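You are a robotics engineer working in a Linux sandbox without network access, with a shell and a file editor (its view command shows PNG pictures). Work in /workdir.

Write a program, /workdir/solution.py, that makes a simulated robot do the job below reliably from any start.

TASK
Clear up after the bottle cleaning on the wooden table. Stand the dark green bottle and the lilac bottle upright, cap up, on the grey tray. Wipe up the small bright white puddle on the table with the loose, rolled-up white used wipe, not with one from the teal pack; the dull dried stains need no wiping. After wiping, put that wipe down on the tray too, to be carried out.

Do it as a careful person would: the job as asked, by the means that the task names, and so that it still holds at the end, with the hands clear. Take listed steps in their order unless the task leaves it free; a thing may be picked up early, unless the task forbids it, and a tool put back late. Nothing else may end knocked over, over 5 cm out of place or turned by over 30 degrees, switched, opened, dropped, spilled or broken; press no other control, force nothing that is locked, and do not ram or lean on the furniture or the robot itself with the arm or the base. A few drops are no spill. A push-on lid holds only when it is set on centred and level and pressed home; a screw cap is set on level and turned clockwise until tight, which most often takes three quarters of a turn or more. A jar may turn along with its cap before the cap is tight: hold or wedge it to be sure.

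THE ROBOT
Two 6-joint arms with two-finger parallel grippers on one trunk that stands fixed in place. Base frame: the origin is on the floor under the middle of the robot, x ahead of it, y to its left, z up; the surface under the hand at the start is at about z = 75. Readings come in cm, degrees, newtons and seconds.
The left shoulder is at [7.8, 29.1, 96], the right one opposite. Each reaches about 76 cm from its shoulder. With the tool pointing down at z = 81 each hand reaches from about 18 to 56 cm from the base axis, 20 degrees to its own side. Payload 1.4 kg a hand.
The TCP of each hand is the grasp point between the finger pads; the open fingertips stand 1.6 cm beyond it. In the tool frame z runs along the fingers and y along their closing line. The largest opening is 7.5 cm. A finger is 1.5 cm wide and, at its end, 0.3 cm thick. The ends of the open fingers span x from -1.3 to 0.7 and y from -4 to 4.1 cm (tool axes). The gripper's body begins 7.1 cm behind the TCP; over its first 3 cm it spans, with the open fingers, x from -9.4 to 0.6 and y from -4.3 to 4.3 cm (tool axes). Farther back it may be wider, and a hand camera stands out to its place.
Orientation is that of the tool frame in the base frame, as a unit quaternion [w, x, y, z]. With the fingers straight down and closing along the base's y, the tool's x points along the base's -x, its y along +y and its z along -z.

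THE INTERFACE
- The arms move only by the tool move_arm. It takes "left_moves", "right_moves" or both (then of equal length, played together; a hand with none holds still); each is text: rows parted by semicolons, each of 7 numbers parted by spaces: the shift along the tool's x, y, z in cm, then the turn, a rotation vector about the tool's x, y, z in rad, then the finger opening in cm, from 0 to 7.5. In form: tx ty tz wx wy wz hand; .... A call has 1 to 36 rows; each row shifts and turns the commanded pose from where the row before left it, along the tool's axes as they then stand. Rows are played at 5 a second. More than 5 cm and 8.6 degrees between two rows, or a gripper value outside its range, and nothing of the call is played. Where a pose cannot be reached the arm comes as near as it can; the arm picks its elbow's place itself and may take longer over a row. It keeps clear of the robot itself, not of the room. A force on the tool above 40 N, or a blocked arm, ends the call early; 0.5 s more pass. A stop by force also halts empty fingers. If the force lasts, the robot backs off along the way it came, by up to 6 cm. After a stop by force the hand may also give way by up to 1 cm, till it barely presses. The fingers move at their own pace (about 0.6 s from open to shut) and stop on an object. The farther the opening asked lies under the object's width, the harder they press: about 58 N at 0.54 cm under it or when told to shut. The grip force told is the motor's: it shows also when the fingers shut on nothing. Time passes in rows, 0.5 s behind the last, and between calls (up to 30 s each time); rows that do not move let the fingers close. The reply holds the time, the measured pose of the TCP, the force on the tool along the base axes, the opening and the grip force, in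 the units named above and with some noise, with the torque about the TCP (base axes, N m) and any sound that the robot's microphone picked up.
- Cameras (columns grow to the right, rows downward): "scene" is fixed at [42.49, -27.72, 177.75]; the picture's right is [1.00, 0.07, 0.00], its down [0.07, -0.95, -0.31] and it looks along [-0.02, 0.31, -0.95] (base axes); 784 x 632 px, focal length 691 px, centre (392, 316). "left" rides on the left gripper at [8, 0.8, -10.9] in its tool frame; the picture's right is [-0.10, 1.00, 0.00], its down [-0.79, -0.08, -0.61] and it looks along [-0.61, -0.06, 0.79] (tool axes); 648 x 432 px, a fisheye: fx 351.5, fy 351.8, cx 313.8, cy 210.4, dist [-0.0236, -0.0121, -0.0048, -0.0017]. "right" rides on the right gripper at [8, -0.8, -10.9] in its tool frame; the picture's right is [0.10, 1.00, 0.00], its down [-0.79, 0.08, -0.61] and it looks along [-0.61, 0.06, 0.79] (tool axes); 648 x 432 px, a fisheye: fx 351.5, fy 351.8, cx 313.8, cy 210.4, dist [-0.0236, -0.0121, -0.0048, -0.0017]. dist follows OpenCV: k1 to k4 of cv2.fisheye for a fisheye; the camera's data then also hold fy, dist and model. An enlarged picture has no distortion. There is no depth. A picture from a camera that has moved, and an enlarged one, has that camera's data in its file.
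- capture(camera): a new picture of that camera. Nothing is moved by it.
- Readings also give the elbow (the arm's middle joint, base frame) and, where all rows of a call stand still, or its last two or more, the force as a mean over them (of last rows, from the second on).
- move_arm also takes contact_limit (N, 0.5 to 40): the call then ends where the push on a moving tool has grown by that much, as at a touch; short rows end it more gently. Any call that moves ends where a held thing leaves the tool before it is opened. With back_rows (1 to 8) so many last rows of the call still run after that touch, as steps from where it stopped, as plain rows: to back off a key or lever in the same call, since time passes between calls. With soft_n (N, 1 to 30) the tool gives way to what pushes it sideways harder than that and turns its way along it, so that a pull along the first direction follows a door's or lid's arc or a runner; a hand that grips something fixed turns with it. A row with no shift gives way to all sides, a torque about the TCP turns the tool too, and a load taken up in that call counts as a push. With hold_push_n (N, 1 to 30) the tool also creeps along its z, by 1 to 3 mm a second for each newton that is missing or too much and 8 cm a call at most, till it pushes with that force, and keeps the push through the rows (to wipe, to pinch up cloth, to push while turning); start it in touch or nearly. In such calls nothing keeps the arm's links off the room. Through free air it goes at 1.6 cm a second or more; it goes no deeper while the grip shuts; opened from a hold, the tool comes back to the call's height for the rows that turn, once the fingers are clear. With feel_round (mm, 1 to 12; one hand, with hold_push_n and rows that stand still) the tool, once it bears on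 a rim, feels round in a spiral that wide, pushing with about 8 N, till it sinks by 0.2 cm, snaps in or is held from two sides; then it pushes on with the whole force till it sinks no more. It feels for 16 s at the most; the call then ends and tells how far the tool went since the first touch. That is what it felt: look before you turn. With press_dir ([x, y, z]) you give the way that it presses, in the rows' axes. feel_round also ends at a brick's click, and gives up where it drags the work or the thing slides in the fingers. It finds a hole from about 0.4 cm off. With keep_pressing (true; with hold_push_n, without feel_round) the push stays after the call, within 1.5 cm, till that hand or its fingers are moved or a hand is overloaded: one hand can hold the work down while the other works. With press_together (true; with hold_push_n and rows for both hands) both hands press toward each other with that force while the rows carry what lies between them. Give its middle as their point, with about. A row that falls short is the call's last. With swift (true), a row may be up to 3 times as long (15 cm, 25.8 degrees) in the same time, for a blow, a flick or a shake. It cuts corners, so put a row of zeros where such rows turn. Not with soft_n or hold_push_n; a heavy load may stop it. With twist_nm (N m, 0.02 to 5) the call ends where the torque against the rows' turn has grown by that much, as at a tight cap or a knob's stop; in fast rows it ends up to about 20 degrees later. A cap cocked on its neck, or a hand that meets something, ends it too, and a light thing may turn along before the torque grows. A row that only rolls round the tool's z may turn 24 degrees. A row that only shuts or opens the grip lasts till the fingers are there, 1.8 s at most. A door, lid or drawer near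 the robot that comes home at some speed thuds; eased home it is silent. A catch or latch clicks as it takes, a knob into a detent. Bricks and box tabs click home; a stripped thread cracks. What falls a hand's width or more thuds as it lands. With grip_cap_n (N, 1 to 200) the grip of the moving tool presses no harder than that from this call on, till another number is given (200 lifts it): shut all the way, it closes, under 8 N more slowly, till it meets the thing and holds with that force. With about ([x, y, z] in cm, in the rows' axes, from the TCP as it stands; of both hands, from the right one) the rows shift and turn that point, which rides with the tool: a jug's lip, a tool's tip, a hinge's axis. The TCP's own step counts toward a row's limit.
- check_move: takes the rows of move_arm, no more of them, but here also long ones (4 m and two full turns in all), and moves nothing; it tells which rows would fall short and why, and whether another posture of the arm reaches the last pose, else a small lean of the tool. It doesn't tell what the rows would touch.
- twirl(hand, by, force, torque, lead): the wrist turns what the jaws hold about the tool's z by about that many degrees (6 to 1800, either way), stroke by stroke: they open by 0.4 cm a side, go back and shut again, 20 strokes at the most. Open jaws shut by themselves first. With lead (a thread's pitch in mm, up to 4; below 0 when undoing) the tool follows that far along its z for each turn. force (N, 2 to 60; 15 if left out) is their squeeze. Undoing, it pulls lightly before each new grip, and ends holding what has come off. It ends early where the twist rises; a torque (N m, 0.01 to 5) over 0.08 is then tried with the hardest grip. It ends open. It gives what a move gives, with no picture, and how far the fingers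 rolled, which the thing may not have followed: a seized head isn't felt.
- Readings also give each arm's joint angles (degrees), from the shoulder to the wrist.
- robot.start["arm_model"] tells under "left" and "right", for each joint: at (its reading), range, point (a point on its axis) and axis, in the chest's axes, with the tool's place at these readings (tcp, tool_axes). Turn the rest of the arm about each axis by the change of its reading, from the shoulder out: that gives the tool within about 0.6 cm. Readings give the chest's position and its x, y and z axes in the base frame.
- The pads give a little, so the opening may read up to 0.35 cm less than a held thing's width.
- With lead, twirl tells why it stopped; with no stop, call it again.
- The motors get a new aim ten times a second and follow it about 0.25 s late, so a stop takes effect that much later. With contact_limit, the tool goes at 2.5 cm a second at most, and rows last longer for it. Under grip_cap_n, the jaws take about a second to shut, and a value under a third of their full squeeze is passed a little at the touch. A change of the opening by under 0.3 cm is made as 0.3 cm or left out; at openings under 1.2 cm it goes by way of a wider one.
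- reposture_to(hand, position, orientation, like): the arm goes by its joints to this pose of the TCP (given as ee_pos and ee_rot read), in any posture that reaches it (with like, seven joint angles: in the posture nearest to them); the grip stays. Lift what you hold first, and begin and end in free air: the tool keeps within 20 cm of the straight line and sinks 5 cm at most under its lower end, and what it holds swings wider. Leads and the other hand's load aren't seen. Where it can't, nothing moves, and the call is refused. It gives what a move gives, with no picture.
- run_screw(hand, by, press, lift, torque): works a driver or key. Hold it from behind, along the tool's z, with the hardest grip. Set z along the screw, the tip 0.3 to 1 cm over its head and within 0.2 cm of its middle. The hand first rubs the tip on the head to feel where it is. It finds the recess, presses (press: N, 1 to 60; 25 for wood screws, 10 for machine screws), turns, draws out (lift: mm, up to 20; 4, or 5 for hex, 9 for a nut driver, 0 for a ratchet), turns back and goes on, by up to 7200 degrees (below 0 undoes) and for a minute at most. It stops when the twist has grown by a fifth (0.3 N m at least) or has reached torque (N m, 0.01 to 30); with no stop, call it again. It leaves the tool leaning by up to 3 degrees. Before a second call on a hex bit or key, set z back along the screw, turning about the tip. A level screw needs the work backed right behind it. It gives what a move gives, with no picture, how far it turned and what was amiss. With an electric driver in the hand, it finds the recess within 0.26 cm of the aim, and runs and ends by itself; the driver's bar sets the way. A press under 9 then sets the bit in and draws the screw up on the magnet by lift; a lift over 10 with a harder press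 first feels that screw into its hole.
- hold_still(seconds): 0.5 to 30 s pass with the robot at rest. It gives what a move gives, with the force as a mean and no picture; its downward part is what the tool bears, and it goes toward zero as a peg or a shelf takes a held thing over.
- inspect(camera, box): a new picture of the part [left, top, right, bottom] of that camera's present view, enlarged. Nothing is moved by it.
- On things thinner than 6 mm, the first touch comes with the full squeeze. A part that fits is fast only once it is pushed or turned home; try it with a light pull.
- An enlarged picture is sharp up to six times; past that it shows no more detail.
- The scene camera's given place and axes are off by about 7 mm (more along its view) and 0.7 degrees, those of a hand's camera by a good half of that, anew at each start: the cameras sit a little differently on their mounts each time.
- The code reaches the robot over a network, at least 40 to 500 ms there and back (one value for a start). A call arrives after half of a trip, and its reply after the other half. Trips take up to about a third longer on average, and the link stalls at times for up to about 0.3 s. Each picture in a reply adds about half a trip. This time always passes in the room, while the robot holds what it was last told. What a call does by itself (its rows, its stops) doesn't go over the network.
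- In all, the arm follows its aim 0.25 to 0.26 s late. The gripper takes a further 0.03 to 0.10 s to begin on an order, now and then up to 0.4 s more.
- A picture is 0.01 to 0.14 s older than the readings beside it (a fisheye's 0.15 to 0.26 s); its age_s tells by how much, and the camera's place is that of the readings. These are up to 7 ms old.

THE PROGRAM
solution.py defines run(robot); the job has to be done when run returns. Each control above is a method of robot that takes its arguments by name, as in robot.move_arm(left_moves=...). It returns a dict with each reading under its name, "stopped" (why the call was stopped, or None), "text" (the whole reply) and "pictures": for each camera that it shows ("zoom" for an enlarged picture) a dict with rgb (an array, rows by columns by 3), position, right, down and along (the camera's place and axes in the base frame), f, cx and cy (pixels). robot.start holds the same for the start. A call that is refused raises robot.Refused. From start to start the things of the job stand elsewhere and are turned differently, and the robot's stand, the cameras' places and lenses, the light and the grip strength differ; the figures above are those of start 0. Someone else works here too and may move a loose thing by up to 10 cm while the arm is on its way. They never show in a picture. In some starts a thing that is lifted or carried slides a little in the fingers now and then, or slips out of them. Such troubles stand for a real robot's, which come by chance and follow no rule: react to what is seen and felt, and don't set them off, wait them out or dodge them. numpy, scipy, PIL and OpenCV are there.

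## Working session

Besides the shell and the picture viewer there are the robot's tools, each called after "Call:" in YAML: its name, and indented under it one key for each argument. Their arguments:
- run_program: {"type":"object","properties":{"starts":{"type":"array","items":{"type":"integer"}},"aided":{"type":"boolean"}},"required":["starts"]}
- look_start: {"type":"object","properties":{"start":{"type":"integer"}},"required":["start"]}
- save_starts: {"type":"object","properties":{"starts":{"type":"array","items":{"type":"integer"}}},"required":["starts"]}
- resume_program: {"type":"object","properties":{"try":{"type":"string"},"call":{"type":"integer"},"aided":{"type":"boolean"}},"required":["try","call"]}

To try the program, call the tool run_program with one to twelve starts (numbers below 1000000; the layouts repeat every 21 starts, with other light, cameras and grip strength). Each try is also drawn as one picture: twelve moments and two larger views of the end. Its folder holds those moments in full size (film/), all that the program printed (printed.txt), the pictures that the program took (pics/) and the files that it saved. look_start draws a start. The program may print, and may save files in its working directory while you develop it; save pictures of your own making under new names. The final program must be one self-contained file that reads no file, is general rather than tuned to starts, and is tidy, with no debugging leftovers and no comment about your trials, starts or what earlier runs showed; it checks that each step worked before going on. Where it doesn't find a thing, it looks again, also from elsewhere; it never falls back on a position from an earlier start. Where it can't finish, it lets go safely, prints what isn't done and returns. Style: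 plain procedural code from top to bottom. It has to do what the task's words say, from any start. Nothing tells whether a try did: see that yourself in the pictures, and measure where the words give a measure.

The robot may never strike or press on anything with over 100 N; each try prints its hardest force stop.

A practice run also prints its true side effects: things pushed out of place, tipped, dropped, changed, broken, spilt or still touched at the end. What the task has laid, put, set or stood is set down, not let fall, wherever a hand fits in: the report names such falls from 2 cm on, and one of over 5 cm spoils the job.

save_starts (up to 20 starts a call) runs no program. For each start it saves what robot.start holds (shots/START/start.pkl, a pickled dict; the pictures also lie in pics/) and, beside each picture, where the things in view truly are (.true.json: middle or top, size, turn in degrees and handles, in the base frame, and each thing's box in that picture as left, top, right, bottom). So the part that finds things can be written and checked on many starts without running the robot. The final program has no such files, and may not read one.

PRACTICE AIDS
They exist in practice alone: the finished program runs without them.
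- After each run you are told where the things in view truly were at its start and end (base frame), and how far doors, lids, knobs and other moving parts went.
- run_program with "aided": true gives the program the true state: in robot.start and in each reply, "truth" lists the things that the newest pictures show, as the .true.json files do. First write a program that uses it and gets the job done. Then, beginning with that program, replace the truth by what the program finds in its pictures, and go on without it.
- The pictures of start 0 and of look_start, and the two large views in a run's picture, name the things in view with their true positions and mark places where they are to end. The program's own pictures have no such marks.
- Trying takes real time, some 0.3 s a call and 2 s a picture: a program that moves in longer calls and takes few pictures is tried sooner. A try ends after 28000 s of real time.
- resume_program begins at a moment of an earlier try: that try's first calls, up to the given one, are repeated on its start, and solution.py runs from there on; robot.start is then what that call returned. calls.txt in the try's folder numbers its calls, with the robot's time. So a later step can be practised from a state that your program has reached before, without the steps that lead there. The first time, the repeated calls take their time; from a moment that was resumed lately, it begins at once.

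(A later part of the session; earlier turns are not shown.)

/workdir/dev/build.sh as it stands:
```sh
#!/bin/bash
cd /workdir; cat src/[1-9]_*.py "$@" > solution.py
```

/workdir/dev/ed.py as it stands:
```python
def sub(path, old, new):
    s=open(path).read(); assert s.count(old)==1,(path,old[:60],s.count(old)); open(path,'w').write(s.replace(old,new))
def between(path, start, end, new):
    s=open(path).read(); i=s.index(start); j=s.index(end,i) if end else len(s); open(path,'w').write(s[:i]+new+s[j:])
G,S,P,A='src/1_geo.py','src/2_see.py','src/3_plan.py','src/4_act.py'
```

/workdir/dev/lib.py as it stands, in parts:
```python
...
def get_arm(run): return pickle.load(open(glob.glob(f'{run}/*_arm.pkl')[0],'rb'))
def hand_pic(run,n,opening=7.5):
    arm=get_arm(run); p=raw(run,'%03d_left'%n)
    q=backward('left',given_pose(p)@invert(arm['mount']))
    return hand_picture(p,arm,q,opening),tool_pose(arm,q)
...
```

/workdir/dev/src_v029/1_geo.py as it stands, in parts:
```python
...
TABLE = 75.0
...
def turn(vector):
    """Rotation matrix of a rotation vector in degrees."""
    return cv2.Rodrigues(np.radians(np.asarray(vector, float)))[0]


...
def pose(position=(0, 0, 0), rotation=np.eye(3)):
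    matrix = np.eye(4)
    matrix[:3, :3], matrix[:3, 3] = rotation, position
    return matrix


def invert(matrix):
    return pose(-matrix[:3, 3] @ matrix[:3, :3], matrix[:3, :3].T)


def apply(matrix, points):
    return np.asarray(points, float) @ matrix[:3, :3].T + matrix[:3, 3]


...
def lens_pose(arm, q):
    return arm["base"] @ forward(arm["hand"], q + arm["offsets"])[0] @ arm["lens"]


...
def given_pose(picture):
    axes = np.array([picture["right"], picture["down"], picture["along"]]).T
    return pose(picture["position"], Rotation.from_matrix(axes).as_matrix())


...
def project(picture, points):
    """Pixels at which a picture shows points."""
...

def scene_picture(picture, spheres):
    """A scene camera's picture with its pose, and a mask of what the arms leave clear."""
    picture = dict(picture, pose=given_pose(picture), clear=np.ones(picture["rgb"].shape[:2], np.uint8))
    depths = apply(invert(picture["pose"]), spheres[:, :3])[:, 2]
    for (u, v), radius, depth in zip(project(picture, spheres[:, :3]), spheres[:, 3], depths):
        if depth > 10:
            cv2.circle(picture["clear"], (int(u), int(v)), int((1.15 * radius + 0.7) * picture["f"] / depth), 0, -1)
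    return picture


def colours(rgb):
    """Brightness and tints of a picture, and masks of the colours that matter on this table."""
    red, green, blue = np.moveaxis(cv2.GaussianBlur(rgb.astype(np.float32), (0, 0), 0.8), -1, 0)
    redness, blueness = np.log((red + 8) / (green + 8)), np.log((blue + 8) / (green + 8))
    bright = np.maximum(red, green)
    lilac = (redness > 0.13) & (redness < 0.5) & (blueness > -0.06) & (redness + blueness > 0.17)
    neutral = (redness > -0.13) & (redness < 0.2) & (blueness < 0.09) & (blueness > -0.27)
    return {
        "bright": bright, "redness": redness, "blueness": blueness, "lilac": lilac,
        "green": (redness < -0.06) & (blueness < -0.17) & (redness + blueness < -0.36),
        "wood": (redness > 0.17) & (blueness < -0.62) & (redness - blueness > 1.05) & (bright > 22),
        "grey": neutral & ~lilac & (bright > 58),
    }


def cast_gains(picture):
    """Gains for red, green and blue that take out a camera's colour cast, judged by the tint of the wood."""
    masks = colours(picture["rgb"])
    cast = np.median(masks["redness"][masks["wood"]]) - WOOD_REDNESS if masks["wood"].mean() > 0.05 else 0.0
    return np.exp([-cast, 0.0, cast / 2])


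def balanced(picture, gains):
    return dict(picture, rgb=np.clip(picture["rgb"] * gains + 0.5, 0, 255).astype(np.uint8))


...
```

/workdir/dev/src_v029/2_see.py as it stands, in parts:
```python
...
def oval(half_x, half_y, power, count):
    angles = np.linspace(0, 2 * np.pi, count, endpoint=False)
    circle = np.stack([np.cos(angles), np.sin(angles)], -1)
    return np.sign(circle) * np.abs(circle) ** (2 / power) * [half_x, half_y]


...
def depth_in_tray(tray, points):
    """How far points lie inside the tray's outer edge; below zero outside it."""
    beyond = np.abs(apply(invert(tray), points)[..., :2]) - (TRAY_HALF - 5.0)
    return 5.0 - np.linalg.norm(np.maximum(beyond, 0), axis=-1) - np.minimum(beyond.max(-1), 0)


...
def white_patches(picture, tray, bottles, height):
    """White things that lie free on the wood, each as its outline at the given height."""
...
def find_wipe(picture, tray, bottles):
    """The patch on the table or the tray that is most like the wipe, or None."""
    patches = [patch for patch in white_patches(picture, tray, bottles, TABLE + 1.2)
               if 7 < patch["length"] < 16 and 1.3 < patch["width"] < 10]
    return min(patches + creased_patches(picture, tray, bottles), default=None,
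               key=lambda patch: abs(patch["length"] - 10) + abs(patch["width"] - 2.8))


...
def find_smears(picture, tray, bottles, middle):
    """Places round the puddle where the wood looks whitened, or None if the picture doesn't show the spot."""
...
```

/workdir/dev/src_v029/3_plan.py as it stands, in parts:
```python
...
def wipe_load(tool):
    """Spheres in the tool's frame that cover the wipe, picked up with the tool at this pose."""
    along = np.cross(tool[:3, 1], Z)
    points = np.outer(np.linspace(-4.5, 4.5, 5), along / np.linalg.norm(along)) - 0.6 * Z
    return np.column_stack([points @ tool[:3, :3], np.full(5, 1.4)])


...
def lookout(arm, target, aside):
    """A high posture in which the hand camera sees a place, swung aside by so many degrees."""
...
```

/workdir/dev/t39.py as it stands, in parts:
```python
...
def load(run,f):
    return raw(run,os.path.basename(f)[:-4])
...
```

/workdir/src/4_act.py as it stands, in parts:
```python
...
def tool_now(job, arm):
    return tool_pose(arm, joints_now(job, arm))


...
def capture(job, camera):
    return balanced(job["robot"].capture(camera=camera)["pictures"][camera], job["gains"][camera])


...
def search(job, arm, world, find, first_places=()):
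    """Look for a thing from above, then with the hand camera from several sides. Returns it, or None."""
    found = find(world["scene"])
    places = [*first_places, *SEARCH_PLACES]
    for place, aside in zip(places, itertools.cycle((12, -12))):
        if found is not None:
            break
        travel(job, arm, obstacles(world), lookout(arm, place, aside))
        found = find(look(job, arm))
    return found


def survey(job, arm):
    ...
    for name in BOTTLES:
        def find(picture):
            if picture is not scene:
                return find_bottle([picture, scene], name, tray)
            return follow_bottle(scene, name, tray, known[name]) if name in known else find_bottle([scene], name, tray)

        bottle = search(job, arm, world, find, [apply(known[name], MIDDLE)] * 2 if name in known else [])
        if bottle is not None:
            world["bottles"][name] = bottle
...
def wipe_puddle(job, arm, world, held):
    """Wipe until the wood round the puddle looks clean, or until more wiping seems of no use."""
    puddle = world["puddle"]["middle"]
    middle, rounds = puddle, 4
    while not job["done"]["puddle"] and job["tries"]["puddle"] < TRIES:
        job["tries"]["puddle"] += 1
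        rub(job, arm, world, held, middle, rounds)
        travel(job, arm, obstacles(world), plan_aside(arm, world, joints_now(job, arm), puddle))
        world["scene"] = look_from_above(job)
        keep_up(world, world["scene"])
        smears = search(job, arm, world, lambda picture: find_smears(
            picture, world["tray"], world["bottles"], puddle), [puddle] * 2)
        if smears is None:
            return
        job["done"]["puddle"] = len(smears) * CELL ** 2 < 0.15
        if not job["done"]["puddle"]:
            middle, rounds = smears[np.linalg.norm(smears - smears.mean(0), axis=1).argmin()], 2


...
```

View /workdir/dev/t.png

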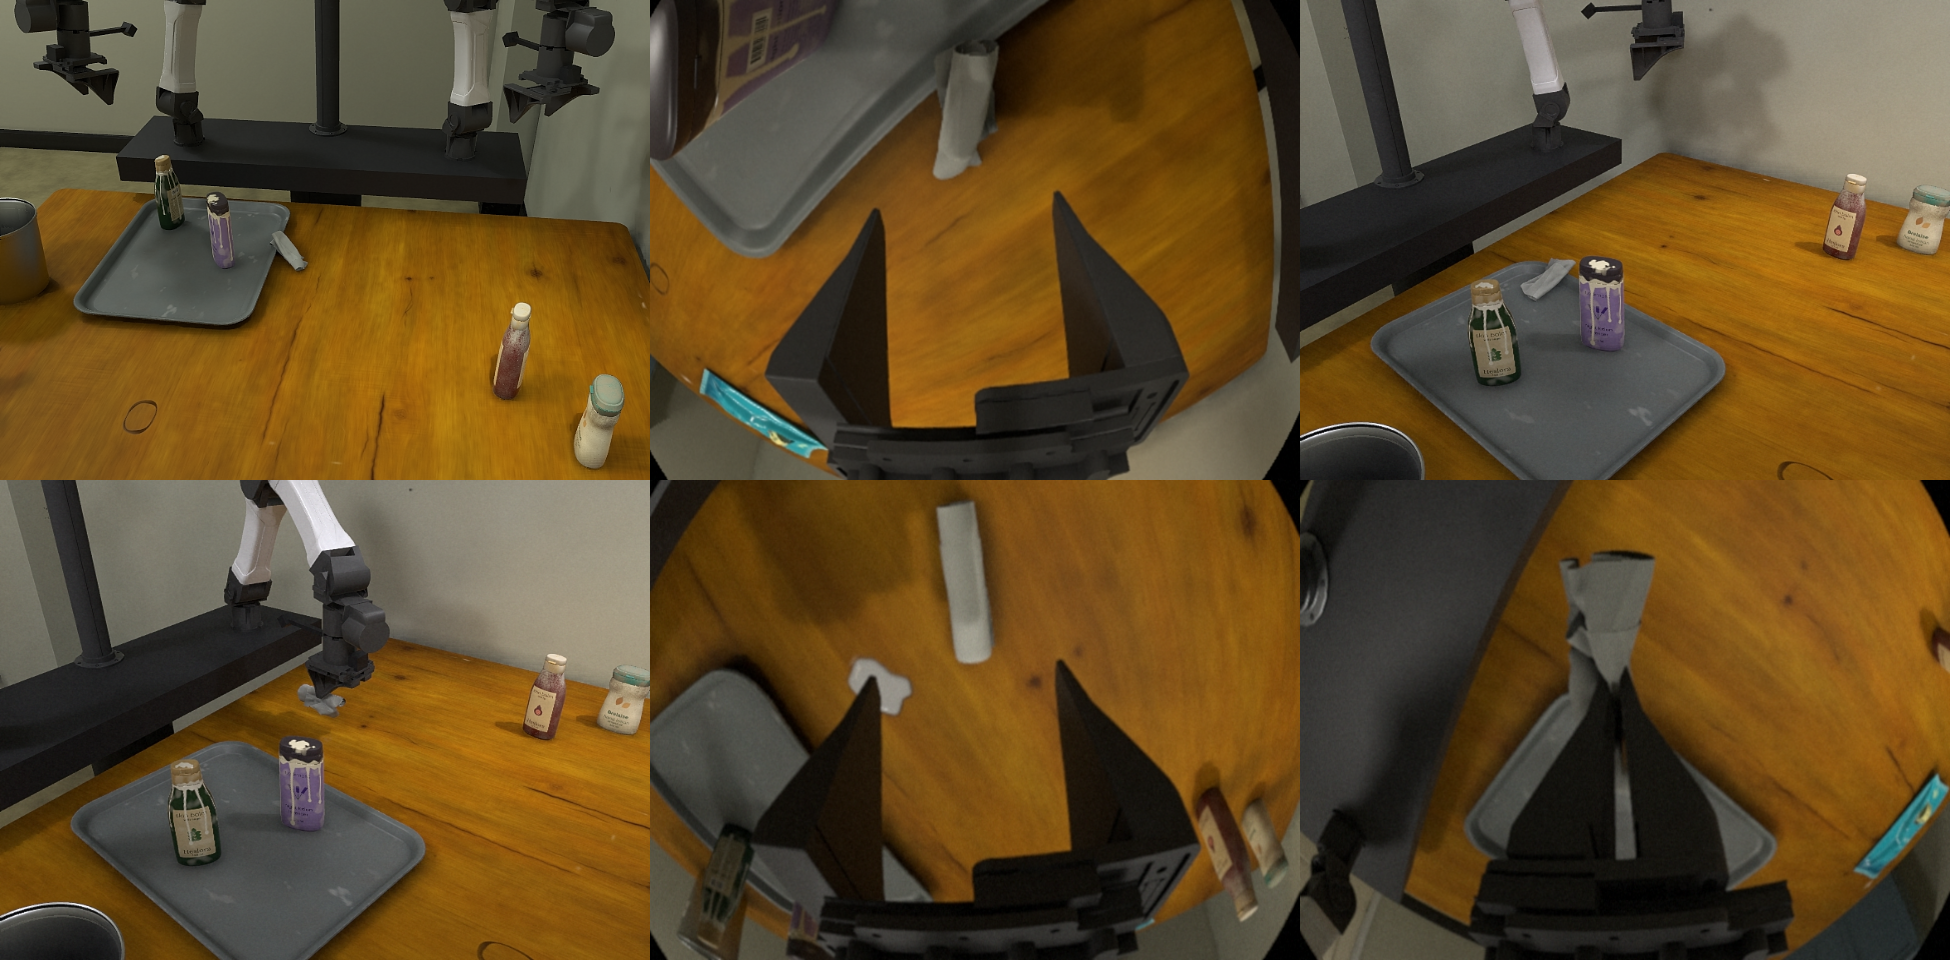

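```bash
cd /workdir && cat > /tmp/e.py <<'EOF'
import sys; sys.path.insert(0,'/workdir/dev')
from ed import *
between(G,'def scene_picture(','def colours(','''def hide(picture, spheres):
    """The picture with what these spheres cover taken out of its clear part."""
    clear = picture["clear"].copy()
    depths = apply(invert(picture["pose"]), spheres[:, :3])[:, 2]
    for (u, v), radius, depth in zip(project(picture, spheres[:, :3]), spheres[:, 3], depths):
        if depth > 5:
            cv2.circle(clear, (int(u), int(v)), int((1.15 * radius + 0.7) * picture["f"] / depth), 0, -1)
    return dict(picture, clear=clear)


def scene_picture(picture, spheres):
    """A scene camera's picture with its pose, and a mask of what the arms leave clear."""
    return hide(dict(picture, pose=given_pose(picture), clear=np.ones(picture["rgb"].shape[:2], np.uint8)), spheres)


''')
sub(A,'''    for place, aside in zip(places, itertools.cycle((12, -12))):''','''    for place, aside in zip(places, itertools.cycle((-30, 30) if len(arm["load"]) else (12, -12))):''')
sub(A,'''    puddle = world["puddle"]["middle"]
    middle, rounds = puddle, 4
''','''    def find(picture):
        wipe = np.column_stack([apply(tool_now(job, arm), arm["load"][:, :3]), arm["load"][:, 3] + 1.0])
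        return find_smears(hide(picture, wipe), world["tray"], world["bottles"], puddle)

    puddle = world["puddle"]["middle"]
    middle, rounds = puddle, 4
''')
sub(A,'''search(job, arm, world, lambda picture: find_smears(
            picture, world["tray"], world["bottles"], puddle), [puddle] * 2)''','''search(job, arm, world, find, [puddle] * 2)''')
EOF
python /tmp/e.py; cat > /tmp/t.py <<'EOF'
exec(open('/workdir/dev/lib.py').read())
run='/workdir/runs/030_start50'; W=pickle.load(open(sorted(glob.glob(run+'/*world.pkl'))[-1],'rb'))
for f in sorted(glob.glob(run+'/pics/*_left.png'))[-5:]:
    p,tool=hand_pic(run,int(os.path.basename(f)[:3]))
    print([(q['middle'],round(q['length'],1),round(q['width'],1),round(q['yaw']),depth_in_tray(W['tray'],q['places']).max()) for q in white_patches(p,W['tray'],W['bottles'],TABLE+1.2)])
tiles=[]
run='/workdir/runs/030_start280'; W=pickle.load(open(sorted(glob.glob(run+'/*world.pkl'))[-2],'rb')); arm=get_arm(run)
for n in (299,335,371):
    p,tool=hand_pic(run,n,0.4); held=pose(rotation=turn(180*Y)); L=wipe_load(held)
    p=hide(p,np.column_stack([apply(tool,L[:,:3]),L[:,3]+1.0])); img=np.ascontiguousarray(p['rgb'][...,::-1])
    cs,_=cv2.findContours(1-p['clear'],cv2.RETR_EXTERNAL,cv2.CHAIN_APPROX_NONE); cv2.drawContours(img,cs,-1,(255,128,0),1)
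    for a in (-30,30):
        q=lookout(arm,W['puddle']['middle'],a); v=dict(p,pose=lens_pose(arm,q)); ring=W['puddle']['middle']+np.c_[oval(5,5,2,30),np.zeros(30)]
        cv2.polylines(img,[project(v,ring).astype(np.int32)],True,(0,255,0)); print(q)
    tiles.append(img)
cv2.imwrite('/workdir/dev/t.png',np.hstack(tiles))
EOF
python /tmp/t.py
```

```text
[(array([37.48,  0.04, 76.2 ]), np.float64(5.7), np.float64(2.5), -144, np.float64(-1.5554460348431434))]
[(array([37.56,  0.2 , 76.2 ]), np.float64(5.6), np.float64(2.6), -148, np.float64(-1.932496926641715))]
[(array([37.58,  0.15, 76.2 ]), np.float64(5.9), np.float64(2.5), -143, np.float64(-1.5554460348431434))]
[]
[(array([37.54,  0.26, 76.2 ]), np.float64(5.6), np.float64(2.5), -153, np.float64(-2.1324902167612514))]
[  4.19 -12.   105.    75.    90.     0.  ]
[64.19 12.   90.   85.   90.    0.  ]
[  4.19 -12.   105.    75.    90.     0.  ]
[64.19 12.   90.   85.   90.    0.  ]
[  4.19 -12.   105.    75.    90.     0.  ]
[64.19 12.   90.   85.   90.    0.  ]
```

View /workdir/dev/t.png

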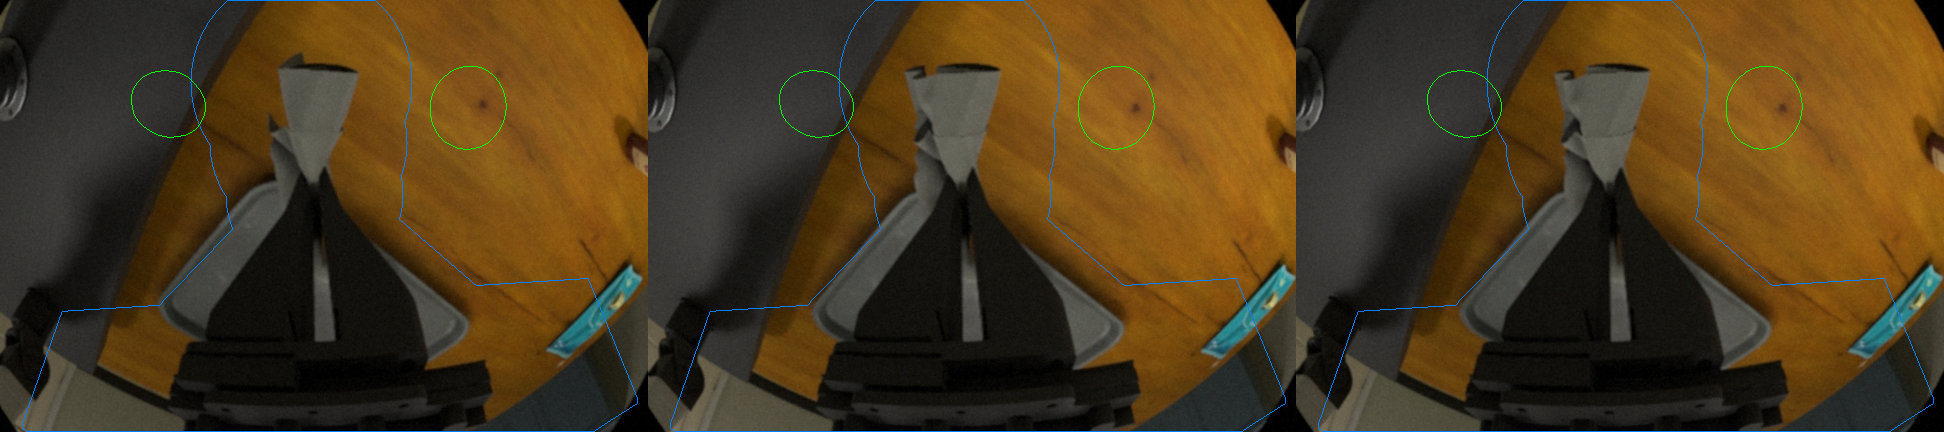

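```bash
cd /workdir && cat > /tmp/e.py <<'EOF'
import sys; sys.path.insert(0,'/workdir/dev')
from ed import *
sub(A,'''arm["load"][:, 3] + 1.0])''','''arm["load"][:, 3] + 0.4])''')
sub(S,'''    patches = [patch for patch in white_patches(picture, tray, bottles, TABLE + 1.2)
               if 7 < patch["length"] < 16 and 1.3 < patch["width"] < 10]
''','''    def is_of_its_size(patch):
        leans_on_tray = depth_in_tray(tray, patch["places"]).max() > -2.6
        return (4 if leans_on_tray else 7) < patch["length"] < 16 and 1.3 < patch["width"] < 10

    patches = [patch for patch in white_patches(picture, tray, bottles, TABLE + 1.2) if is_of_its_size(patch)]
''')
EOF
python /tmp/e.py; cat > dev/t40.py <<'EOF'
# find_smears on hand pictures: calibration pictures (puddle present) of several runs, with the place of the puddle and with clean places
exec(open('/workdir/dev/lib.py').read())
for run in sorted(glob.glob('/workdir/runs/029_start*')):
    s=run.split('start')[-1]; st=pickle.load(open(f'shots/{s}/start.pkl','rb')); g=cast_gains(st['pictures']['left'])
    W=pickle.load(open(sorted(glob.glob(run+'/*world.pkl'))[-1],'rb')); W0=pickle.load(open(sorted(glob.glob(run+'/*world.pkl'))[0],'rb')); out=[]
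    for f in sorted(glob.glob(run+'/pics/*_left.png'))[1:8]:
        p,tool=hand_pic(run,int(os.path.basename(f)[:3])); p=balanced(p,g); m=W['puddle']['middle']
        r=find_smears(p,W['tray'],W0['bottles'],m)
        if r is not None:
            d=np.linalg.norm(r-m,axis=1); dw=cKDTree(W['wipe']['places'][:,:2]).query(r[:,:2])[0]
            out.append('%d/%d'%((d<3.3).sum(),((d>=3.3)&(dw>2.5)).sum()))
    print(s,out)
EOF
python dev/t40.py
```

```text
205 ['586/0', '594/0', '579/0', '584/0']
227 ['559/2', '561/4', '558/0', '560/0']
229 ['581/0', '588/0', '584/0', '591/0']
232 ['593/0', '607/0', '585/0', '596/0']
235 ['610/0', '622/1', '582/0']
236 ['616/2', '613/5', '593/2']
240 ['582/8', '582/6', '580/1']
253 ['565/0', '576/2', '570/0', '573/0']
259 ['570/9', '567/14', '568/1']
280 ['620/5', '614/5', '601/3']
289 ['589/0', '593/0', '578/0', '588/0']
50 ['593/4', '586/10', '587/3']
```

```bash
cd /workdir && cat > dev/wiped.py <<'EOF'

# ---- dev: resume with the puddle taken as wiped
_survey = survey
def survey(job, arm):
    job["done"]["puddle"] = True; job["tries"]["puddle"] = 1
    job["puddle"] = {"middle": np.array([35.5, 10, 75.]), "places": np.array([[35.5, 10, 75.], [36, 10, 75], [36, 11, 75]])}
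    return _survey(job, arm)
EOF
dev/build.sh dev/log.py dev/wiped.py; tail -5 runs/030_start50/calls.txt | cut -c1-120
```

```text
319 442.6 s capture
320 445.6 s move_arm
321 449.2 s move_arm
322 449.3 s capture
323 451.7 s move_arm
```

Call:
resume_program:
  try: "030_start50"
  call: 322

```text
start 50: the program crashed; ended at 449 s after 0 calls; force stops 0; side effects: none; picture: runs/031_start50/film.png
truly, at the start (base frame, cm): dark green bottle middle [57.3, 14.1, 77.0], turned 166.0 degrees; tray top [40.0, -20.0, 75.4], turned 0.0 degrees; lilac bottle middle [39.5, 32.6, 82.3], turned 66.0 degrees; used wet wipe middle [32.0, 20.2, 75.9], its own corners [[27.1, 21.9, 76.6], [28.8, 20.8, 76.5], [29.5, 22.0, 75.1], [27.2, 23.1, 75.4]], 11% lying open; lilac bottle's flip lid middle [39.5, 32.6, 89.9], turned to -0.0 degrees (shut 0.0, open 150.0); bottle tray middle [40.0, -20.0, 76.1], turned 0.0 degrees; dark green bottle's flip lid middle [59.4, 22.1, 77.0], turned to -0.0 degrees (shut 0.0, open 150.0); dark red bottle's flip lid middle [68.6, 37.5, 91.2], turned to -0.0 degrees (shut 0.0, open 150.0); dark red bottle middle [68.6, 37.5, 83.0], turned -14.0 degrees
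truly, at the end (base frame, cm): dark green bottle middle [27.7, -28.0, 83.4], turned -17.0 degrees; tray top [40.0, -20.0, 75.4], turned 0.0 degrees; lilac bottle middle [40.3, -13.7, 82.7], turned 32.0 degrees; used wet wipe middle [36.9, -1.8, 77.0], its own corners [[40.9, 0.9, 75.9], [38.9, 0.6, 76.1], [36.3, 1.2, 75.0], [40.6, 1.3, 75.0]], 13% lying open; dark green bottle's flip lid middle [27.7, -28.1, 91.6], turned to -0.0 degrees (shut 0.0, open 150.0); lilac bottle's flip lid middle [40.3, -13.7, 90.3], turned to -0.0 degrees (shut 0.0, open 150.0); small trash bin middle [53.0, -50.0, 83.1], turned -60.0 degrees; bottle tray middle [40.0, -20.0, 76.1], turned 0.0 degrees
truly, parts that move: lilac bottle's flip lid turns from 0 (shut) to 150 (open) degrees: -0 at the start, -0 to -0 on the way, -0 at the end; dark green bottle's flip lid turns from 0 (shut) to 150 (open) degrees: -0 at the start, -0 to -0 on the way, -0 at the end; dark red bottle's flip lid turns from 0 (shut) to 150 (open) degrees: -0 at the start, -0 to -0 on the way, -0 at the end; white bottle's flip lid turns from 0 (shut) to 150 (open) degrees: -0 at the start, -0 to -0 on the way, -0 at the end
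Traceback (most recent call last):
  File "solution.py", line 1852, in run
    _run(Spy(robot))
    ~~~~^^^^^^^^^^^^
  File "solution.py", line 1782, in run
    job = {"robot": robot, "reading": dict(robot.start), "arms": {hand: new_arm(robot.start, hand) for hand in SIDE},
                                                                        ~~~~~~~^^^^^^^^^^^^^^^^^^^
  File "solution.py", line 163, in new_arm
    mount = invert(forward(hand, read_joints(start, hand))[0]) @ given_pose(start["pictures"][hand])
                                                                            ~~~~~~~~~~~~~~~~~^^^^^^
KeyError: 'left'
```

```bash
cd /workdir && cat >> dev/wiped.py <<'EOF'
_run3 = run
def run(robot):
    start = dict(robot.hold_still(seconds=0.5))
    start["pictures"] = {c: robot.capture(camera=c)["pictures"][c] for c in ("scene", "left", "right")}
    robot.start = start
    _run3(robot)
EOF
dev/build.sh dev/log.py dev/wiped.py
```

```text
(no output)
```

Call:
resume_program:
  try: "030_start50"
  call: 322

```text
start 50: the program ran to its end; ended at 576 s after 89 calls; force stops 0; side effects: none; picture: runs/032_start50/film.png
truly, at the start (base frame, cm): dark green bottle middle [57.3, 14.1, 77.0], turned 166.0 degrees; tray top [40.0, -20.0, 75.4], turned 0.0 degrees; lilac bottle middle [39.5, 32.6, 82.3], turned 66.0 degrees; used wet wipe middle [32.0, 20.2, 75.9], its own corners [[27.1, 21.9, 76.6], [28.8, 20.8, 76.5], [29.5, 22.0, 75.1], [27.2, 23.1, 75.4]], 11% lying open; lilac bottle's flip lid middle [39.5, 32.6, 89.9], turned to -0.0 degrees (shut 0.0, open 150.0); bottle tray middle [40.0, -20.0, 76.1], turned 0.0 degrees; dark green bottle's flip lid middle [59.4, 22.1, 77.0], turned to -0.0 degrees (shut 0.0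, open 150.0); dark red bottle's flip lid middle [68.6, 37.5, 91.2], turned to -0.0 degrees (shut 0.0, open 150.0); dark red bottle middle [68.6, 37.5, 83.0], turned -14.0 degrees
truly, at the end (base frame, cm): dark green bottle middle [27.7, -28.0, 83.4], turned -17.0 degrees; tray top [40.0, -19.9, 75.4], turned 0.0 degrees; lilac bottle middle [40.3, -13.6, 82.7], turned 32.0 degrees; used wet wipe middle [34.9, -11.8, 76.4], its own corners [[30.9, -14.3, 76.1], [32.6, -13.7, 76.5], [34.0, -16.0, 75.4], [31.6, -15.8, 75.4]], 14% lying open; dark green bottle's flip lid middle [27.7, -28.0, 91.6], turned to -0.0 degrees (shut 0.0, open 150.0); lilac bottle's flip lid middle [40.3, -13.6, 90.3], turned to -0.0 degrees (shut 0.0, open 150.0); small trash bin middle [53.0, -50.0, 83.1], turned -60.0 degrees; bottle tray middle [40.0, -19.9, 76.1], turned 0.0 degrees
truly, parts that move: lilac bottle's flip lid turns from 0 (shut) to 150 (open) degrees: -0 at the start, -0 to -0 on the way, -0 at the end; dark green bottle's flip lid turns from 0 (shut) to 150 (open) degrees: -0 at the start, -0 to -0 on the way, -0 at the end; dark red bottle's flip lid turns from 0 (shut) to 150 (open) degrees: -0 at the start, -0 to -0 on the way, -0 at the end; white bottle's flip lid turns from 0 (shut) to 150 (open) degrees: -0 at the start, -0 to -0 on the way, -0 at the end
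The job is done.
```

```bash
cd /workdir && dev/build.sh dev/log.py && rm -rf dev/src_v033 && cp -r src dev/src_v033
```

```text
(no output)
```

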